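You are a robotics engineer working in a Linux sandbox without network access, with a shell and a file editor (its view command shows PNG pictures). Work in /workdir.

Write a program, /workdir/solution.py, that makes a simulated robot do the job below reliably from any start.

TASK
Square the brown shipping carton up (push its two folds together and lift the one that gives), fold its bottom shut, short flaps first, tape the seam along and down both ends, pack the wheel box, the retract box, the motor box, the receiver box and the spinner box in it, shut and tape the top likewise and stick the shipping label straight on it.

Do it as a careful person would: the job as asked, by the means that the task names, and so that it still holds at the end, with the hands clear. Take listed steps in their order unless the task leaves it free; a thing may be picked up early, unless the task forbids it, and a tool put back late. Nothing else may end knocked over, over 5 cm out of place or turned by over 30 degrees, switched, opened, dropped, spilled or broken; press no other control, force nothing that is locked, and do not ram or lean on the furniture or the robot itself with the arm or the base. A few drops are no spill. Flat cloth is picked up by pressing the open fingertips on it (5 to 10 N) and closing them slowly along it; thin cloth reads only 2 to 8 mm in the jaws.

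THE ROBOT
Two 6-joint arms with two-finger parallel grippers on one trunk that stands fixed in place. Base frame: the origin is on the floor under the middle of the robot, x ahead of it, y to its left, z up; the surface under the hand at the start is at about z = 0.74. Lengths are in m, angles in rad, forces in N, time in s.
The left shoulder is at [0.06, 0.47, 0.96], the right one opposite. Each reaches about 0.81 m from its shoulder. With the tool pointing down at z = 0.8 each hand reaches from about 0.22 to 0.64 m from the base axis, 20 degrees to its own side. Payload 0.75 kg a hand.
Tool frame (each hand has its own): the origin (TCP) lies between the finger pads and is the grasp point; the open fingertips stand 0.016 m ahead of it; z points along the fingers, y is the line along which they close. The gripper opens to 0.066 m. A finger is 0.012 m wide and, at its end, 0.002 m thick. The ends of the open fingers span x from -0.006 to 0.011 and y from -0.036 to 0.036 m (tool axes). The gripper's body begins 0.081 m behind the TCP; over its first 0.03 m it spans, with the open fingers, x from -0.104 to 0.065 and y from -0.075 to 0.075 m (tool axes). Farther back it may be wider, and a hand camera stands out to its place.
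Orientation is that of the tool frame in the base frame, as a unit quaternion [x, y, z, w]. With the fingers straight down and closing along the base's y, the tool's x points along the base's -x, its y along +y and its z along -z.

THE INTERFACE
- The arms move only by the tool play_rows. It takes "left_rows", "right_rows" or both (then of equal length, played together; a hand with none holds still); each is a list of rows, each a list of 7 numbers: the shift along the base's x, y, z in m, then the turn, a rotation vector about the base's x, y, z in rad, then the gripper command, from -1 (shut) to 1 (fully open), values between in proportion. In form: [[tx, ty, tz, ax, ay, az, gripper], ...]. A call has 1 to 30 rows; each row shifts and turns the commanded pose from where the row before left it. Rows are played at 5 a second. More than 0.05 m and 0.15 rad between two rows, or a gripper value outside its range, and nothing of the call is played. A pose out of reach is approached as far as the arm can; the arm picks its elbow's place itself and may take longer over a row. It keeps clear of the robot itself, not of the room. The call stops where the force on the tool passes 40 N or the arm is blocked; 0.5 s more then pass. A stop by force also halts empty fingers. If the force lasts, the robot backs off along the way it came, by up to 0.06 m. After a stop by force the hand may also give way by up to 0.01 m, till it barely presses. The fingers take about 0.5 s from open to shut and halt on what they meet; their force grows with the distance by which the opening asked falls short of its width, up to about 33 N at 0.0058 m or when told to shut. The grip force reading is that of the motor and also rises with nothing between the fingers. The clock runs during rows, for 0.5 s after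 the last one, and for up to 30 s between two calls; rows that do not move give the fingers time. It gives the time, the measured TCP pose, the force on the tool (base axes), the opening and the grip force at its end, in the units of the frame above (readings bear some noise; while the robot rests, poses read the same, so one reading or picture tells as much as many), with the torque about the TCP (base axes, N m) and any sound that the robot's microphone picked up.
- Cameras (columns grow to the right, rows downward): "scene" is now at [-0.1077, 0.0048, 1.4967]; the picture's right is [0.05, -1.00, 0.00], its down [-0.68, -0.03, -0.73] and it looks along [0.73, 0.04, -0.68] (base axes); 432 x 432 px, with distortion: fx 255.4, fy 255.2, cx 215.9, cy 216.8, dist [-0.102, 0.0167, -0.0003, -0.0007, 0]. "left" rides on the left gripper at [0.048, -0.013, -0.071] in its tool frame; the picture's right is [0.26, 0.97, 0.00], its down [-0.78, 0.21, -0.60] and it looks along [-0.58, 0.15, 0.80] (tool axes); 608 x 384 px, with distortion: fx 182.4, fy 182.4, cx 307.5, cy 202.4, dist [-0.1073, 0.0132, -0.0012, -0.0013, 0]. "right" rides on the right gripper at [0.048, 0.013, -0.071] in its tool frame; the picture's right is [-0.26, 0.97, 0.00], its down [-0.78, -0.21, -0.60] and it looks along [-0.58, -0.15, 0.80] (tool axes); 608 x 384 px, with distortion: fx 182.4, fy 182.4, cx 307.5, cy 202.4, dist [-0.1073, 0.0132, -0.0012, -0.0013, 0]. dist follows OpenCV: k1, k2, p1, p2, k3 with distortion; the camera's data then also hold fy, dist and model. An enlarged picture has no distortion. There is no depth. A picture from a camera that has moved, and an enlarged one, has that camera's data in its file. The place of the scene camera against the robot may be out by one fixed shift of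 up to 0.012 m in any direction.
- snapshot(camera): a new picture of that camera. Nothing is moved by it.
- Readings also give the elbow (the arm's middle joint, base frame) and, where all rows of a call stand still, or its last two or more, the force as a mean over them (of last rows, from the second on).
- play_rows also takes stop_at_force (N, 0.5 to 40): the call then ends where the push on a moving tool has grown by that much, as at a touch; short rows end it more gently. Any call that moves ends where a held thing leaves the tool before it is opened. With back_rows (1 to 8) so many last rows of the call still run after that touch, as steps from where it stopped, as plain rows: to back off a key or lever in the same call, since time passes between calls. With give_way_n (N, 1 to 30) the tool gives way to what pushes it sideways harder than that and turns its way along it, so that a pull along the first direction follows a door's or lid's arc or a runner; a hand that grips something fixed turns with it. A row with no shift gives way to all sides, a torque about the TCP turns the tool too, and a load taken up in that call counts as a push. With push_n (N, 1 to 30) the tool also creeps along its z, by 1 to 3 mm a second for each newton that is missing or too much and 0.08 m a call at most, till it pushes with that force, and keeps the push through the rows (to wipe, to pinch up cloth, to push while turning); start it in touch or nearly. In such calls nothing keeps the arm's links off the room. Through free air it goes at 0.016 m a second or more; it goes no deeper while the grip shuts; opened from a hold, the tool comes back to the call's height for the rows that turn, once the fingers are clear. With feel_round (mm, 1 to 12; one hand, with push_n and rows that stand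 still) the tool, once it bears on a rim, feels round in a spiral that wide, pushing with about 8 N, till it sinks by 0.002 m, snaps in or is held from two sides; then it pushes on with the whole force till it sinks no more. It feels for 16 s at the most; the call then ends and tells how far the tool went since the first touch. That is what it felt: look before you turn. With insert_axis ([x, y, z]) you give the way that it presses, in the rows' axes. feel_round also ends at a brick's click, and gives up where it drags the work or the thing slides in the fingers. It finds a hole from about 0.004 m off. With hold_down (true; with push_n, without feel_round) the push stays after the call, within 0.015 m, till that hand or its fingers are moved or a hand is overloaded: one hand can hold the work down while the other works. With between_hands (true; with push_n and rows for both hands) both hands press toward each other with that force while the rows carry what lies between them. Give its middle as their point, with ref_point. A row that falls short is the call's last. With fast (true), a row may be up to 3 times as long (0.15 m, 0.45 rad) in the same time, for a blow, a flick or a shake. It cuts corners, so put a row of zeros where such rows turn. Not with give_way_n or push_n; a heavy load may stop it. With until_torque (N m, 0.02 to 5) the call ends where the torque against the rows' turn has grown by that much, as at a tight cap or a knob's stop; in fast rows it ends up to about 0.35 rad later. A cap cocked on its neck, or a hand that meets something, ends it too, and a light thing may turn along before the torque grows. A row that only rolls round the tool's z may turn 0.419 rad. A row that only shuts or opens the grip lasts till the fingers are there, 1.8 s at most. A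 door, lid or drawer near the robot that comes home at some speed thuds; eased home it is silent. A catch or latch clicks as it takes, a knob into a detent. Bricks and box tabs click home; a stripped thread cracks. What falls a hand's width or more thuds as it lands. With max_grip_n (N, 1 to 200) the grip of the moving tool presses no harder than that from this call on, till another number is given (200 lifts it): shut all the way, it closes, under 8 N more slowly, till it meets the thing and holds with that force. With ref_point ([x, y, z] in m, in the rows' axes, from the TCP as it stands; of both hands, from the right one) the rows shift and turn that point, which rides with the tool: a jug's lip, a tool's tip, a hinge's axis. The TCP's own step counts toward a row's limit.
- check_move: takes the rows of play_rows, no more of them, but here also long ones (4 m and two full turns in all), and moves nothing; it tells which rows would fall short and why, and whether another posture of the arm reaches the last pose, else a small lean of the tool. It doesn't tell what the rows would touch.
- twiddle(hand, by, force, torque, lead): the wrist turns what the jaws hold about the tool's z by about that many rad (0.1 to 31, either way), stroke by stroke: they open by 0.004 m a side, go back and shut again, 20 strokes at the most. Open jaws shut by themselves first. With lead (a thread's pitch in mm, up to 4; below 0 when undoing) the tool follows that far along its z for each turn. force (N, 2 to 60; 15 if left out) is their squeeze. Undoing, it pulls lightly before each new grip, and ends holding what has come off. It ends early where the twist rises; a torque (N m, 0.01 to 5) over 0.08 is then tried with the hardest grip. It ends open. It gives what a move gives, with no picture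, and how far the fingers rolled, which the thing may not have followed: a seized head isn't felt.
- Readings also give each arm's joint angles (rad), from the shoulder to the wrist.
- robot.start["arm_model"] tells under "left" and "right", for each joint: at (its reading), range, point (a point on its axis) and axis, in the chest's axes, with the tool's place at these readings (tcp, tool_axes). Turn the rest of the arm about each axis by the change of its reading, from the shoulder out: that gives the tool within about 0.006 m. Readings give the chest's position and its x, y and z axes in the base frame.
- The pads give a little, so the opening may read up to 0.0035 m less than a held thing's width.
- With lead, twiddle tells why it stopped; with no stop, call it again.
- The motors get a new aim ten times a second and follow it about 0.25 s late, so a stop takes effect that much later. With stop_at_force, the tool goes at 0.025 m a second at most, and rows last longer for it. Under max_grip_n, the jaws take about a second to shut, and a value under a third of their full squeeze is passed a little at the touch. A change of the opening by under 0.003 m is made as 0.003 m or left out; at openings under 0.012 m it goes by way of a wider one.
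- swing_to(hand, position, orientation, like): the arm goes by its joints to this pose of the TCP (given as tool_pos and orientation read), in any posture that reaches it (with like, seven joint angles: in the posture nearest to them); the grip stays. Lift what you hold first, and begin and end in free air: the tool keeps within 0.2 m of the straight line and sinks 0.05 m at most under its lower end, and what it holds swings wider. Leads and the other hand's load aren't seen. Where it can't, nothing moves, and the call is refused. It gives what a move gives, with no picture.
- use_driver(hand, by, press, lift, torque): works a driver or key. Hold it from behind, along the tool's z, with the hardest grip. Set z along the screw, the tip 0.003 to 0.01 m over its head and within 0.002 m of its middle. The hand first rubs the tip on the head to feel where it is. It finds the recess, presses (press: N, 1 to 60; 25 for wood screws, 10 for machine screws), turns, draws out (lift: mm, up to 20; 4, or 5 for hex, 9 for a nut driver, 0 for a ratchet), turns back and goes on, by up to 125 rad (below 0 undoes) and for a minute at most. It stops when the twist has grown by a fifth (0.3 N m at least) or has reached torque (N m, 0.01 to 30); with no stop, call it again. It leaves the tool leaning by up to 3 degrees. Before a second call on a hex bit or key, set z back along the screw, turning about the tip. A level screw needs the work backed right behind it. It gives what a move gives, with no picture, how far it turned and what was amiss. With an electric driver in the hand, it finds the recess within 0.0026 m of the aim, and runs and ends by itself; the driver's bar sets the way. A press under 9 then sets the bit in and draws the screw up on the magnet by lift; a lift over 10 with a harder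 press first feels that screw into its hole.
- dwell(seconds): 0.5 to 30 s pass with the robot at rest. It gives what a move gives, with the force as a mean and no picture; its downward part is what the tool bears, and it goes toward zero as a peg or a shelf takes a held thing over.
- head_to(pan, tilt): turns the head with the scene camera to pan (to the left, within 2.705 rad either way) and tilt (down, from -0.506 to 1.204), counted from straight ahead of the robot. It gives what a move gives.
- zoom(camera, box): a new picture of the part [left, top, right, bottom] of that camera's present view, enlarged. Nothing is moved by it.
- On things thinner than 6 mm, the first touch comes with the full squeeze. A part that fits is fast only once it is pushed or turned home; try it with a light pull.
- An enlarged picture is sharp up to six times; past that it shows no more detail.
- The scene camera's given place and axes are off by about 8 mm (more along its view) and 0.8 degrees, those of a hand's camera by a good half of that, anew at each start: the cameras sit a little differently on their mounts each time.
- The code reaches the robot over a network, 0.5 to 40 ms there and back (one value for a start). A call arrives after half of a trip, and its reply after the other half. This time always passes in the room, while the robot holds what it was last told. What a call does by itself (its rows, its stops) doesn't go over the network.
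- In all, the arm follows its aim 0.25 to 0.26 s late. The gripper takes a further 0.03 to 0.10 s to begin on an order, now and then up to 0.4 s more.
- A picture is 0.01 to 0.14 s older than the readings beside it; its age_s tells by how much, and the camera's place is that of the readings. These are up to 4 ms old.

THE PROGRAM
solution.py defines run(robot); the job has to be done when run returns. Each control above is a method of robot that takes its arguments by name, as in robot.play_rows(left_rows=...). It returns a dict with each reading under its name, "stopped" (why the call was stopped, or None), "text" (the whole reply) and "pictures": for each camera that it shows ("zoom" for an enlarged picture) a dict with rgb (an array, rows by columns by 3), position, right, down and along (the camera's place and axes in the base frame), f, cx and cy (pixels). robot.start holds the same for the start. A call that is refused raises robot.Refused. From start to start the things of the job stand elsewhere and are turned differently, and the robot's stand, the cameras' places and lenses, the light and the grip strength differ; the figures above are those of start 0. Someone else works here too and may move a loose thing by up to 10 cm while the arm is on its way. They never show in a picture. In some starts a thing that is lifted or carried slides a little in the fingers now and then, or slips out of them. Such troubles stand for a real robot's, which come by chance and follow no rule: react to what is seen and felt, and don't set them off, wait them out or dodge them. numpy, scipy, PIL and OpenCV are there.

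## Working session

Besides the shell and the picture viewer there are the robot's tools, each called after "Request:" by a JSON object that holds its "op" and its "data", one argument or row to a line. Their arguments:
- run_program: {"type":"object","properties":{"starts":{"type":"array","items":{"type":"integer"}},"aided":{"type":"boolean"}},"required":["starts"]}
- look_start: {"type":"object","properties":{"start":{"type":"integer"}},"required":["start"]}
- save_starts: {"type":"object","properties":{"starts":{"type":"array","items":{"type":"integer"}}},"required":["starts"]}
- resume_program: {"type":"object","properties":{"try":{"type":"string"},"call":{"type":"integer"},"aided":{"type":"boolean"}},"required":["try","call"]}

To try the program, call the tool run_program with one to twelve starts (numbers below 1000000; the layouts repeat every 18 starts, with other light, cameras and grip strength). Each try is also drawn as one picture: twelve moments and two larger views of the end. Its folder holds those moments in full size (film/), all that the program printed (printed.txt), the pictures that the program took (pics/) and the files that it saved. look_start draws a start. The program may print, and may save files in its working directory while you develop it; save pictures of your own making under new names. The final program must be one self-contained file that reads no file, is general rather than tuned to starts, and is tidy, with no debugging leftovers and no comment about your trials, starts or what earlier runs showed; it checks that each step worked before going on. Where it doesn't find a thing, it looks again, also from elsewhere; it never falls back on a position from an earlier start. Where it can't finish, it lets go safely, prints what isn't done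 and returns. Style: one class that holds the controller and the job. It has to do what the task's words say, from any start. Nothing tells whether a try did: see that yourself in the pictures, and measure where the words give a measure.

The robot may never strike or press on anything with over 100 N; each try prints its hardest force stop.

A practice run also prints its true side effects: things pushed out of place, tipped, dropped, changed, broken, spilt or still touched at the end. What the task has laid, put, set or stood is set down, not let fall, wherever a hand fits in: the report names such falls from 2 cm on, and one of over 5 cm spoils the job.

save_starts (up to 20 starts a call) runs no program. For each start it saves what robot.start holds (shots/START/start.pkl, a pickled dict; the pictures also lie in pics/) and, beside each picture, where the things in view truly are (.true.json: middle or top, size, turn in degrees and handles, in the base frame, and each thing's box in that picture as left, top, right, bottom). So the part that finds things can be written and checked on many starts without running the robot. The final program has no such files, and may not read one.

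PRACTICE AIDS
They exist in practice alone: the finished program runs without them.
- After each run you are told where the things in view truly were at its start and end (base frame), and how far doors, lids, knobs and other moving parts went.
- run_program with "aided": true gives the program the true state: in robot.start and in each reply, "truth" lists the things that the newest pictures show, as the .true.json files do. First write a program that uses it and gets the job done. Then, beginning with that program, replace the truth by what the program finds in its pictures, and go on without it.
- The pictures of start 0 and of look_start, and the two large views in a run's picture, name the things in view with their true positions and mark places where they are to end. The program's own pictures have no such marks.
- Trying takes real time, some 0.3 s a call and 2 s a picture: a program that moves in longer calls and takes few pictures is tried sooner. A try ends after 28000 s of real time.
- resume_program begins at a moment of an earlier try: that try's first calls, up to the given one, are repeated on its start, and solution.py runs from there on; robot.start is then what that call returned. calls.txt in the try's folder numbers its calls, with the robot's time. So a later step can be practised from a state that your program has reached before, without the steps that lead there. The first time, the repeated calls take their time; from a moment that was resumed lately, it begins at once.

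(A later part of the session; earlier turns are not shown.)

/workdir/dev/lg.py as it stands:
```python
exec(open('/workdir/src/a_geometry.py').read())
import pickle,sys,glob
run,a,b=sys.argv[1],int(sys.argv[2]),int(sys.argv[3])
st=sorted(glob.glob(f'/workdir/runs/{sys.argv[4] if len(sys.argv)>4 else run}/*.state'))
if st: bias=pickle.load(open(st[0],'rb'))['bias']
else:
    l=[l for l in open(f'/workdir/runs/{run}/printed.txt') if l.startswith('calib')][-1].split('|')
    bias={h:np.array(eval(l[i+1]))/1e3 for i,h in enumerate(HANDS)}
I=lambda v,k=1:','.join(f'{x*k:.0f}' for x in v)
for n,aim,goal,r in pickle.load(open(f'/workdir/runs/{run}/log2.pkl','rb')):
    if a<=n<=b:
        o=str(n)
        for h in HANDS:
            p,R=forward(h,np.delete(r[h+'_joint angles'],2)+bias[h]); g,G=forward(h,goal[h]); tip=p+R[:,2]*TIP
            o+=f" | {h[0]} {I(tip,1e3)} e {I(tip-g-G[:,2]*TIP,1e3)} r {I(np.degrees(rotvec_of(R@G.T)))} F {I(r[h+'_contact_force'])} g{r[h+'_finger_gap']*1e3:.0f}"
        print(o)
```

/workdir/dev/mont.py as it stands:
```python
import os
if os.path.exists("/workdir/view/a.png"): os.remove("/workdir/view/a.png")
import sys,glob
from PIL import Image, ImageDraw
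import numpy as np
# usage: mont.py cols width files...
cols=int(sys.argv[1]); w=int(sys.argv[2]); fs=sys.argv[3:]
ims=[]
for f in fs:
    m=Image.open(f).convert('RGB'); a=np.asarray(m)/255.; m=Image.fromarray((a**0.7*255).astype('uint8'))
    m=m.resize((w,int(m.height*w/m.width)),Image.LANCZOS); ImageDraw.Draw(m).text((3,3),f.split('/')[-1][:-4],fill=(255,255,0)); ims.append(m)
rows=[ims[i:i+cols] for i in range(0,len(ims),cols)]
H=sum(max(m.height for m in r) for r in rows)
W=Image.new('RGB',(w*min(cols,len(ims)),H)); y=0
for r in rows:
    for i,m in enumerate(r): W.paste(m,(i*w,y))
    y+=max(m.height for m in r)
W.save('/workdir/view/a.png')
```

```bash
cd /workdir; for i in 19 22 21; do echo == $i; grep -v '^ *$' runs/084_start$i/printed.txt | sed -n '/SAVED 09/,$p' | grep -v '^ *[~^]*$\|^  File\|^    [a-z]\|^Traceback' | cut -c1-150 | head -16; ls runs/084_start$i | grep fit | tail -4 | tr '\n' ' '; done; python3 dev/mont.py 3 420 runs/084_start{19,22,21}/fit02[5].jpg runs/084_start{19,22,21}/fit02[6].jpg
```

```text
== 19
SAVED 09crease 170 t 206
   [173] f22 see1 q0.91 363,64,40,88 u 49,92,46,90: kbf=47 fbf=46 lbf=90 lw=88 rbf=90 true 362,64,876 yaw 41
   [180] f23 see1 q0.90 363,62,40,90 u 91,91,92,90: kbf=90 fbf=90 lbf=90 lw=91 rbf=90 true 361,62,876 yaw 41
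SAVED 10hold 180 t 217
", line 1649, in g
RuntimeError: the tape does not stick
fit026.jpg fit027.jpg fit028.jpg fit029.jpg == 22
SAVED 09crease 171 t 204
   [174] f22 see1 q0.98 371,58,39,88 u 50,92,48,90: kbf=47 fbf=46 lbf=92 lw=88 rbf=89 true 364,58,876 yaw 40
   [181] f23 see1 q0.72 371,57,39,90 u 91,91,91,90: kbf=90 fbf=90 lbf=92 lw=92 rbf=90 true 364,58,876 yaw 40
SAVED 10hold 181 t 215
", line 1649, in g
RuntimeError: the tape does not stick
fit026.jpg fit027.jpg fit028.jpg fit029.jpg == 21
SAVED 09crease 171 t 209
   [174] f22 see1 q0.97 379,57,41,88 u 48,88,47,90: kbf=47 fbf=46 lbf=91 lw=88 rbf=91 true 372,60,876 yaw 41
   [181] f23 see1 q0.85 383,60,41,90 u 91,91,91,90: kbf=90 fbf=89 lbf=91 lw=92 rbf=91 true 374,63,876 yaw 41
SAVED 10hold 181 t 219
  <205 play_rows> heard: rip
  <208 play_rows> heard: rip
  <211 play_rows> left hand OOR: row 2 (row 2: the arm would meet the other arm; short by 0.009 m and 0.017 rad)
  <212 play_rows> right hand OOR: row 1 (row 1: the arm would meet the other arm; short by 0.036 m and 0.07 rad)
  <213 play_rows> heard: rip, rip, rip
  <214 play_rows> stopped in row 2 (right hand): the force on the tool passed its limit at 40 N (the readings are from after the stop); the commanded 
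RuntimeError: a move was cut short (stopped in row 2 (right hand): the force on the tool passed its limit at 40 N (the readings are from after the sto
fit024.jpg fit025.jpg fit026.jpg fit027.jpg 
```

View /workdir/view/a.png

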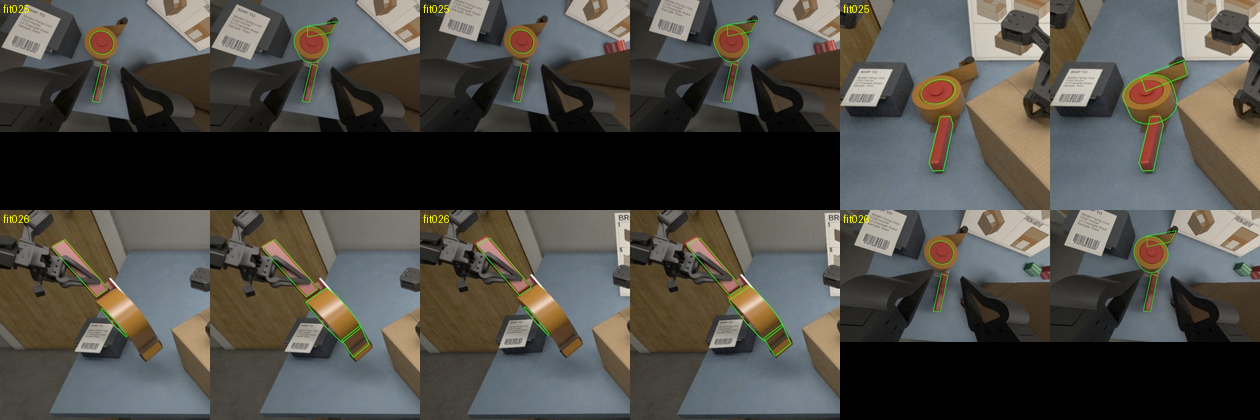

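```bash
cd /workdir; python3 dev/lg.py 084_start21 196 214 | cut -c1-140; grep -n "f2[4-9]\|<18\|<19" runs/084_start21/printed.txt | cut -c1-150; python3 dev/mont.py 3 420 runs/084_start21/fit02[47].jpg $(ls runs/084_start21/film/* | tail -2)
```

```text
196 | l 486,295,751 e -2,2,-2 r -1,1,2 F 2,-1,-1 g56 | r 404,82,934 e -3,-6,-2 r -1,1,0 F -5,-6,15 g66
197 | l 487,296,751 e -2,2,-2 r -1,1,2 F 0,-1,-1 g56 | r 404,82,934 e -3,-6,-2 r -1,1,0 F -4,-8,15 g66
198 | l 487,295,751 e -2,1,-2 r -1,0,1 F 3,-2,0 g22 | r 404,82,934 e -3,-6,-2 r -1,1,0 F -4,-6,15 g66
199 | l 293,296,1065 e -1,0,3 r 1,1,-1 F 1,-2,-8 g22 | r 404,82,933 e -3,-6,-3 r -1,1,0 F -4,-6,15 g66
200 | l 401,317,1096 e 1,-1,3 r -0,1,-0 F 7,1,-2 g22 | r 404,82,934 e -3,-6,-2 r -1,1,0 F -2,-4,15 g66
202 | l 202,-116,1049 e -2,-1,-5 r 1,1,-1 F 0,13,-7 g22 | r 404,82,934 e -4,-6,-2 r -1,1,0 F -3,-4,16 g66
203 | l 205,-116,1053 e 1,-2,-2 r 0,0,-0 F -0,0,-7 g22 | r 404,82,934 e -4,-6,-2 r -1,1,0 F -2,-5,15 g66
204 | l 205,-117,1054 e 1,-2,-1 r -0,-0,0 F -0,-13,-2 g22 | r 404,82,934 e -4,-6,-2 r -1,1,0 F -3,-4,16 g66
205 | l 213,-108,1047 e 1,-1,-6 r 0,0,1 F -4,-20,-1 g22 | r 404,82,934 e -3,-5,-2 r -1,1,0 F -1,-3,14 g66
206 | l 214,-108,1063 e 1,-0,-4 r 0,-0,1 F -3,-4,-10 g22 | r 404,82,934 e -3,-5,-2 r -1,1,0 F -2,-3,15 g66
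207 | l 214,-107,1086 e 1,-0,-1 r -0,0,1 F -3,-0,-9 g22 | r 404,82,934 e -3,-5,-2 r -1,1,0 F -2,-3,15 g66
208 | l 223,-103,1103 e 10,4,2 r 2,-2,-0 F -1,13,-9 g22 | r 404,82,934 e -3,-5,-2 r -1,1,1 F -4,-5,16 g66
209 | l 243,-93,1116 e 22,7,-4 r 3,-2,1 F 1,-13,-2 g22 | r 404,82,934 e -3,-5,-2 r -1,1,1 F -2,-4,17 g66
210 | l 254,-79,1120 e 9,-1,-4 r 1,-1,0 F 1,-17,2 g22 | r 404,82,934 e -3,-5,-2 r -1,1,1 F -3,-4,16 g66
211 | l 257,-72,1113 e -0,-4,-5 r 2,-1,1 F 1,-15,5 g22 | r 404,82,934 e -3,-6,-2 r -1,1,1 F -2,-4,16 g66
212 | l 256,-72,1112 e -1,-3,-6 r 2,-1,1 F 1,-14,4 g22 | r 404,82,934 e -7,-9,-32 r -1,1,1 F -4,-4,16 g66
213 | l 257,-72,1113 e -0,-3,-5 r 2,-0,1 F 1,-10,2 g22 | r 406,-3,929 e -5,1,-7 r 7,-2,-1 F -4,-7,35 g0
214 | l 257,-71,1112 e -0,-3,-6 r 2,-0,1 F -0,-3,2 g22 | r 410,-9,929 e -1,-5,-8 r 3,2,-5 F 5,6,3 g0
```

View /workdir/view/a.png

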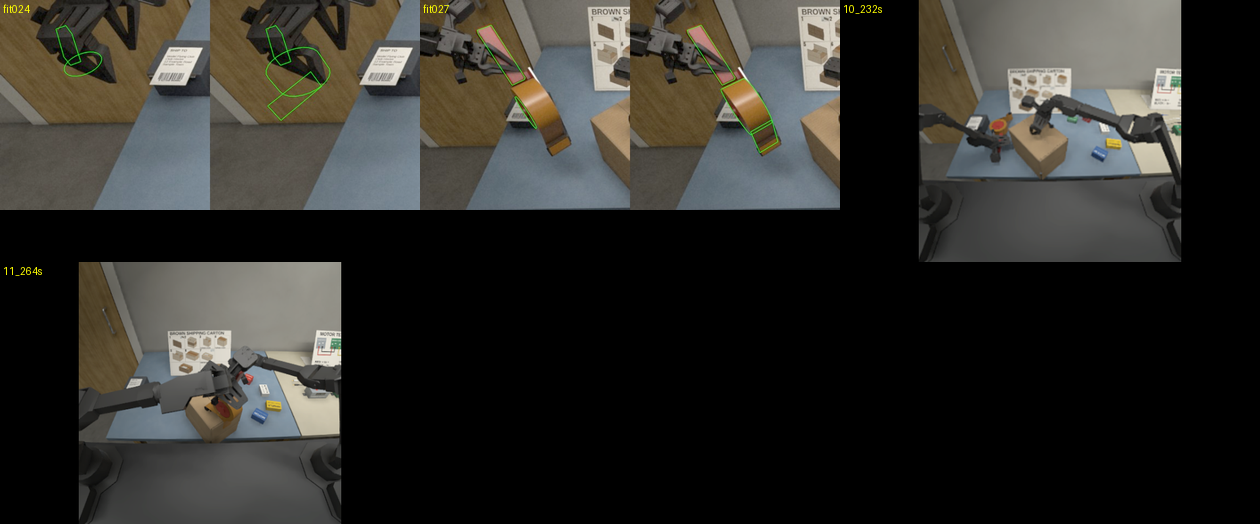

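```bash
cd /workdir; grep -v '^ *$' runs/084_start18/printed.txt | sed -n '/SAVED 11/,$p' | head -4 | cut -c1-150; python3 dev/lg.py 084_start18 250 258 | cut -c1-140; grep -v '^ *$' runs/084_start23/printed.txt | sed -n '/SAVED 11/,/SAVED 12/p' | cut -c1-150; n=$(grep 'SAVED 11' runs/084_start23/printed.txt | cut -d' ' -f3); python3 dev/lg.py 084_start23 $n $((n+12)) | cut -c1-140; echo; grep -v '^ *$' runs/084_start20/printed.txt | head -12 | cut -c1-150;  python3 dev/lg.py 084_start20 54 92 | cut -c1-140
```

```text
SAVED 11tape 250 t 314
   [253] f28 see1 q0.91 363,60,39,90 u 91,93,91,92: kbf=90 fbf=90 lbf=91 lw=90 rbf=91 true 363,61,876 yaw 39
  <257 play_rows> stopped in row 4 (left hand): the held thing left the tool; the commanded pose is now the measured one
  <258 play_rows> heard: thud
252 | l 405,228,966 e -1,-0,-2 r 1,1,1 F 0,-1,2 g40 | r 319,-108,965 e 0,-2,-3 r -2,0,-1 F 1,0,3 g40
254 | l 403,214,858 e -2,-0,0 r 1,1,1 F 1,0,2 g40 | r 319,-98,857 e -3,-4,-1 r -2,0,-1 F -0,0,2 g40
255 | l 400,192,859 e -2,-0,1 r 1,1,1 F -3,5,2 g40 | r 320,-76,854 e -5,-4,-3 r -2,0,-0 F -5,-9,3 g38
256 | l 395,191,900 e -7,-2,2 r 1,2,0 F 8,14,-5 g40 | r 314,-72,890 e -11,-1,-8 r -3,1,1 F -6,-15,-8 g41
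257 | l 400,159,966 e -0,3,-2 r 1,1,1 F -1,-0,-0 g38 | r 350,-114,962 e -10,2,-6 r -2,1,0 F -0,0,1 g41
258 | l 367,121,971 e -33,-35,3 r -1,1,-5 F 5,-3,-1 g41 | r 338,-92,971 e -22,24,3 r 1,0,3 F -3,-3,2 g40
SAVED 11turn 266 t 342
   [268] f28 see1 q0.96 362,18,123,88 u 2,1,5,2: kbf=90 lbf=90 lw=91 true 366,15,792 yaw 121
   [282] f29 see3 q0.80 376,55,40,89 u 3,1,2,4: kbf=90 lbf=90 lw=91 in 378,51,748 yaw 40
SAVED 12carry 282 t 360
267 | l 290,-24,948 e -5,2,-13 r 2,1,-1 F -4,8,-2 g40 | r 330,-380,1038 e 0,-0,-6 r -1,1,0 F 5,2,1 g66
269 | l 297,-26,955 e 2,0,-6 r 1,0,0 F 1,-2,-2 g40 | r 330,-380,1038 e 0,-0,-6 r -1,1,0 F 5,1,1 g66
270 | l 298,-25,957 e 3,1,-4 r 0,0,0 F 5,-12,2 g40 | r 330,-380,1038 e 0,-0,-6 r -1,1,0 F 5,2,1 g66
271 | l 295,-24,957 e -0,1,-3 r 1,0,0 F 1,-2,-4 g40 | r 330,-380,1038 e 0,-0,-6 r -1,1,0 F 5,1,2 g66
272 | l 295,-27,964 e -0,-1,3 r -0,-0,-0 F 4,-7,-1 g40 | r 330,-380,1038 e 0,-0,-6 r -1,1,0 F 5,1,2 g66
273 | l 295,-29,907 e 2,-3,6 r -1,-0,-0 F 1,0,3 g40 | r 330,-380,1038 e 0,-0,-6 r -1,1,0 F 4,1,2 g66
274 | l 293,-29,905 e -0,-3,4 r -1,-0,0 F 1,-4,8 g2 | r 330,-380,1038 e 0,-0,-6 r -1,1,0 F 4,1,2 g66
275 | l 318,118,948 e 2,-3,6 r -1,-1,0 F -3,4,-2 g2 | r 330,-380,1038 e -0,-0,-6 r -1,1,0 F 4,2,1 g66
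276 | l 318,119,909 e 2,-2,6 r -1,-1,-1 F 0,-0,3 g2 | r 330,-380,1038 e -0,-0,-6 r -1,1,0 F 4,1,2 g66
277 | l 318,119,909 e 2,-2,6 r -1,-1,-1 F -1,1,1 g40 | r 330,-380,1038 e -0,-0,-6 r -1,1,0 F 3,2,2 g66
278 | l 315,124,955 e -2,2,-10 r 1,1,-0 F 2,-2,-4 g40 | r 330,-380,1038 e -0,-0,-6 r -1,1,0 F 4,1,0 g66

   [4] f1 see1 q0.70 440,-28,84,-0 u -1,0,2,-0: fbf=0 in 445,59,828 yaw 83
   [32] f2 see1 q0.73 440,-32,84,-1 u -2,1,4,-0: fbf=0 in 445,59,828 yaw 83
   [33] f3 see1 q0.77 441,-32,84,-2 u -3,0,5,-1: fbf=0 in 445,59,828 yaw 83
   [61] f4 see1 q0.80 441,-32,85,-3 u -4,0,5,-1: fbf=0 in 445,59,828 yaw 83
calib 0.8 478,-22,83,-3 | -11,-1,9,-0,-6,-17 | -7,36,-24,41,13,-11 | 23,-8,7,29,-8,-9  in 445,59,828 yaw 83
SAVED 01calibrate 63 t 49
   [65] f8 see1 q0.94 477,-22,83,-3 u -3,1,4,-1: fbf=0 in 445,59,828 yaw 83
   [72] f9 see1 q0.92 448,14,89,-3 u -3,1,4,-1: fbf=0 in 404,91,828 yaw 90
SAVED 02slide 72 t 63
   [74] f10 see1 q0.92 448,14,89,-2 u -3,2,3,-1: fbf=0 in 404,91,828 yaw 90
   [91] f11 see3 q0.86 448,3,91,-1 u -1,3,2,-1: fbf=0 true 448,-6,747 yaw 92
SAVED 03pop 91 t 81
54 | l 339,157,995 e 1,4,-2 r 1,1,-1 F -0,-0,-5 g66 | r 335,-148,984 e -3,5,-13 r -1,3,-1 F -0,1,-4 g66
57 | l 461,212,968 e 1,7,-3 r 1,0,-0 F -10,7,-4 g66 | r 458,-201,956 e -2,5,-16 r 0,3,0 F -8,-6,-2 g66
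60 | l 331,380,1049 e 1,0,5 r -1,1,-0 F 6,-2,3 g66 | r 334,-369,1044 e 4,11,-0 r 2,3,0 F 5,3,1 g66
64 | l 488,108,807 e -5,1,-3 r 0,1,-0 F -8,6,0 g0 | r 460,-151,806 e -4,-0,-4 r -0,0,0 F -5,-6,2 g0
66 | l 489,109,755 e -4,2,-3 r 0,0,-0 F 1,-1,4 g0 | r 459,-154,754 e -2,-3,-4 r -0,0,0 F 0,1,2 g0
67 | l 490,110,753 e -3,3,-5 r 0,0,-0 F -8,7,2 g0 | r 458,-153,754 e -3,-3,-4 r -0,0,0 F -4,-2,-1 g0
68 | l 494,109,757 e 0,2,-1 r 0,0,0 F -3,3,0 g0 | r 460,-151,757 e -1,-0,-1 r 0,0,0 F -3,-4,0 g0
69 | l 493,109,748 e -1,2,-2 r 0,1,0 F -7,7,10 g0 | r 458,-152,743 e -2,-1,-7 r -0,0,-0 F -2,-1,3 g0
70 | l 437,154,749 e -3,4,-1 r 1,1,0 F 9,-8,2 g0 | r 418,-90,742 e -22,20,-8 r 0,1,2 F -6,-8,2 g0
71 | l 435,152,810 e -5,2,-4 r 0,1,-0 F 0,-0,-4 g0 | r 437,-114,806 e -3,-4,-9 r -1,1,0 F 1,-0,-4 g0
73 | l 430,232,813 e -3,1,-0 r -0,1,0 F 8,-4,-5 g0 | r 427,-203,815 e -3,-2,-3 r -0,0,-0 F 7,3,-3 g0
75 | l 431,231,760 e -4,0,2 r -0,0,-0 F 1,-1,2 g0 | r 425,-203,762 e -3,-2,-2 r -0,0,-0 F 1,0,2 g0
76 | l 428,232,754 e -7,2,-4 r 0,1,-0 F -5,2,3 g0 | r 425,-203,763 e -3,-1,-1 r -0,1,-0 F -4,-2,0 g0
77 | l 434,231,757 e -0,0,-1 r 0,0,0 F -1,1,-4 g0 | r 428,-202,763 e -1,-0,-0 r 0,0,-0 F -3,-1,2 g0
78 | l 433,232,738 e -2,2,1 r 0,1,0 F -5,4,18 g0 | r 427,-203,738 e -1,-1,-4 r -0,0,-0 F -0,-1,3 g0
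79 | l 429,226,741 e -5,1,0 r -0,0,-0 F 3,-1,4 g0 | r 424,-197,742 e -4,-2,-5 r -0,1,-0 F -4,-2,2 g0
80 | l 428,226,738 e -6,2,-3 r -0,1,0 F -6,2,2 g0 | r 428,-195,745 e -1,0,-1 r 0,0,0 F 0,0,-5 g0
81 | l 434,226,740 e -0,1,-0 r 0,0,0 F -3,1,-1 g0 | r 428,-196,745 e -0,-1,-1 r -0,0,0 F 1,1,-6 g0
82 | l 436,225,741 e 1,0,-0 r -0,-0,0 F 2,0,-1 g0 | r 430,-196,748 e 1,-0,1 r -0,-0,-0 F 3,1,-5 g0
83 | l 430,215,741 e -5,-8,1 r -0,0,-1 F -4,2,-1 g0 | r 423,-184,749 e -5,9,2 r 0,-0,1 F -4,-3,2 g0
84 | l 423,205,741 e -11,-18,1 r -0,0,-2 F -2,1,-2 g0 | r 415,-175,749 e -13,19,2 r 0,-0,2 F -1,-1,1 g0
85 | l 433,217,742 e -2,-5,1 r -0,-0,-1 F 0,-0,-1 g0 | r 426,-189,749 e -2,4,2 r 0,-0,1 F -1,-1,1 g0
86 | l 436,233,740 e 1,0,-0 r -0,-0,-0 F -1,1,-6 g0 | r 428,-203,749 e 0,0,2 r 0,-0,-0 F 6,3,-5 g0
87 | l 433,232,931 e -2,-0,-3 r -0,1,-0 F 1,0,-4 g0 | r 426,-202,932 e -2,1,-3 r -0,1,-0 F 0,1,-4 g0
88 | l 330,379,1050 e -0,-1,6 r -0,2,-0 F 6,-2,2 g66 | r 330,-379,1048 e -0,1,4 r 0,1,-0 F 5,2,2 g66
92 | l 425,218,816 e -1,-0,3 r -0,-0,0 F -2,3,2 g0 | r 432,-214,815 e -4,-1,-2 r -0,1,-0 F 2,-0,3 g0
```

```bash
cd /workdir; grep -v '^ *$' runs/084_start23/printed.txt | sed -n '/SAVED 12/,$p' | grep -v 'see1\|heard: rip\|^ *[~^]*$\|^  File\|^    [a-z]' | cut -c1-140; python3 dev/lg.py 084_start23 630 638 | cut -c1-70; python3 dev/mont.py 3 420 $(ls runs/084_start23/film/* | tail -1) runs/084_start23/tape_seam2*.png runs/084_start20/fit001.jpg runs/084_start23/leaflet.png runs/084_start20/fit007.jpg runs/084_start20/fit008.jpg
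```

```text
SAVED 12carry 282 t 360
   [294] f31 see3 q0.87 374,54,39,90 u -16,0,-16,4: ktf=-16 ftf=-17 lbf=90 lw=91 in 377,50,748 yaw 39
SAVED 13flare 294 t 378
   f32 wheel scene q1.00 err -6,5 -0 z -0
   f33 wheel right q0.95 err -2,4 1 z -3
   f34 wheel right q0.97 err -2,4 1 z -2
[333] stowed wheel 441,95,762 yaw 39.0 tilt 0 | s,w 76,-10 age 0 g 66 hand 330,-380,1057 e 0,0,-3 T 0,0,0,0,0,0
SAVED 14stow 333 t 416
   f37 retract scene q0.93 err -5,7 -0 z -0
   f38 retract right q0.93 err -0,2 0 z -1
   f39 retract right q0.99 err 0,3 1 z -0
[368] stowed retract 440,94,793 yaw 39.0 tilt 0 | s,w 72,-10 age 0 g 66 hand 328,-381,1055 e -2,-1,-5 T 0,0,0,0,0,0
SAVED 15stow 368 t 453
   f42 motor scene q1.00 err -3,5 0 z -1
   f43 motor right q1.00 err -1,3 -0 z -3
   f44 motor right q1.00 err -1,3 0 z -3
[405] stowed motor 379,47,766 yaw 39.0 tilt 3 | s,w -5,-8 age 0 g 66 hand 328,-383,1057 e -2,-3,-3 T 0,0,0,0,0,0
SAVED 16stow 405 t 489
   f47 receiver scene q1.00 err -7,5 0 z -1
   f48 receiver scene q0.97 err -6,5 -1 z -1
   f49 receiver right q0.98 err -1,6 0 z -4
   f50 receiver right q0.98 err -1,6 0 z -3
[455] stowed receiver 445,97,821 yaw 39.0 tilt 0 | s,w 78,-11 age 0 g 66 hand 329,-381,1055 e -1,-1,-5 T 0,0,0,0,0,0
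SAVED 17stow 455 t 539
   f53 spinner scene q1.00 err -3,6 -0 z -1
   f54 spinner right q1.00 err 0,2 -0 z -2
   f55 spinner right q1.00 err -0,2 -0 z -2
[491] stowed spinner 382,50,806 yaw -142.0 tilt 3 | s,w -0,-8 age 0 g 66 hand 329,-378,1056 e -1,2,-4 T 0,0,0,0,0,0
SAVED 18stow 491 t 574
   [558] f59 see3 q0.88 368,53,38,90 u 55,91,49,90: ktf=45 ftf=53 lbf=90 ltf=88 lw=91 in 372,48,748 yaw 38
SAVED 19fold 558 t 652
SAVED 20hold 569 t 663
  <612 play_rows> heard: snap, rip
  <614 play_rows> heard: snap
   [625] f65 see3 q0.79 369,51,38,90 u 93,95,88,94: ktf=90 ftf=90 lbf=90 ltf=90 lw=91 in 372,48,748 yaw 38
SAVED 21tape 626 t 754
  <631 play_rows> the left forearm leant on something, up to 15 N
  <632 play_rows> the left forearm leant on something, up to 17 N
  <633 play_rows> the left forearm leant on something, up to 15 N
  <634 play_rows> the left forearm leant on something, up to 15 N
  <635 play_rows> the left forearm leant on something, up to 16 N
  <636 play_rows> the left forearm leant on something, up to 16 N
  <638 play_rows> stopped in row 1 (left hand): the arm was blocked (hand on something outside); the commanded pose is now the measured one
 "solution.py", line 1430, in take_label
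RuntimeError: a move was cut short (stopped in row 1 (left hand): the arm was blocked (hand on something outside); the commanded pose is now
630 | l 506,365,927 e -4,1,-8 r 0,1,-0 F -4,3,3 g27 | r 326,-382,1039 
631 | l 508,364,818 e -2,0,3 r 0,0,-0 F -8,6,15 g26 | r 325,-382,1039 
632 | l 511,362,818 e 1,-1,3 r 0,0,0 F -9,6,17 g25 | r 325,-382,1039 e
633 | l 511,362,818 e 1,-1,3 r 0,0,0 F -2,-3,17 g25 | r 325,-382,1039 
634 | l 511,362,817 e 1,-1,3 r -0,-0,0 F 0,-6,18 g25 | r 325,-382,1039
635 | l 511,362,817 e 2,-2,3 r -0,-1,-0 F 2,-7,20 g24 | r 325,-382,103
636 | l 527,374,818 e -5,-28,3 r 0,-0,-4 F -7,-10,19 g24 | r 325,-382,
637 | l 528,375,817 e -4,-27,2 r 0,0,-3 F -17,-12,27 g24 | r 325,-382,
638 | l 529,376,819 e -3,-26,4 r 1,0,-4 F -2,-1,5 g26 | r 325,-382,103
```

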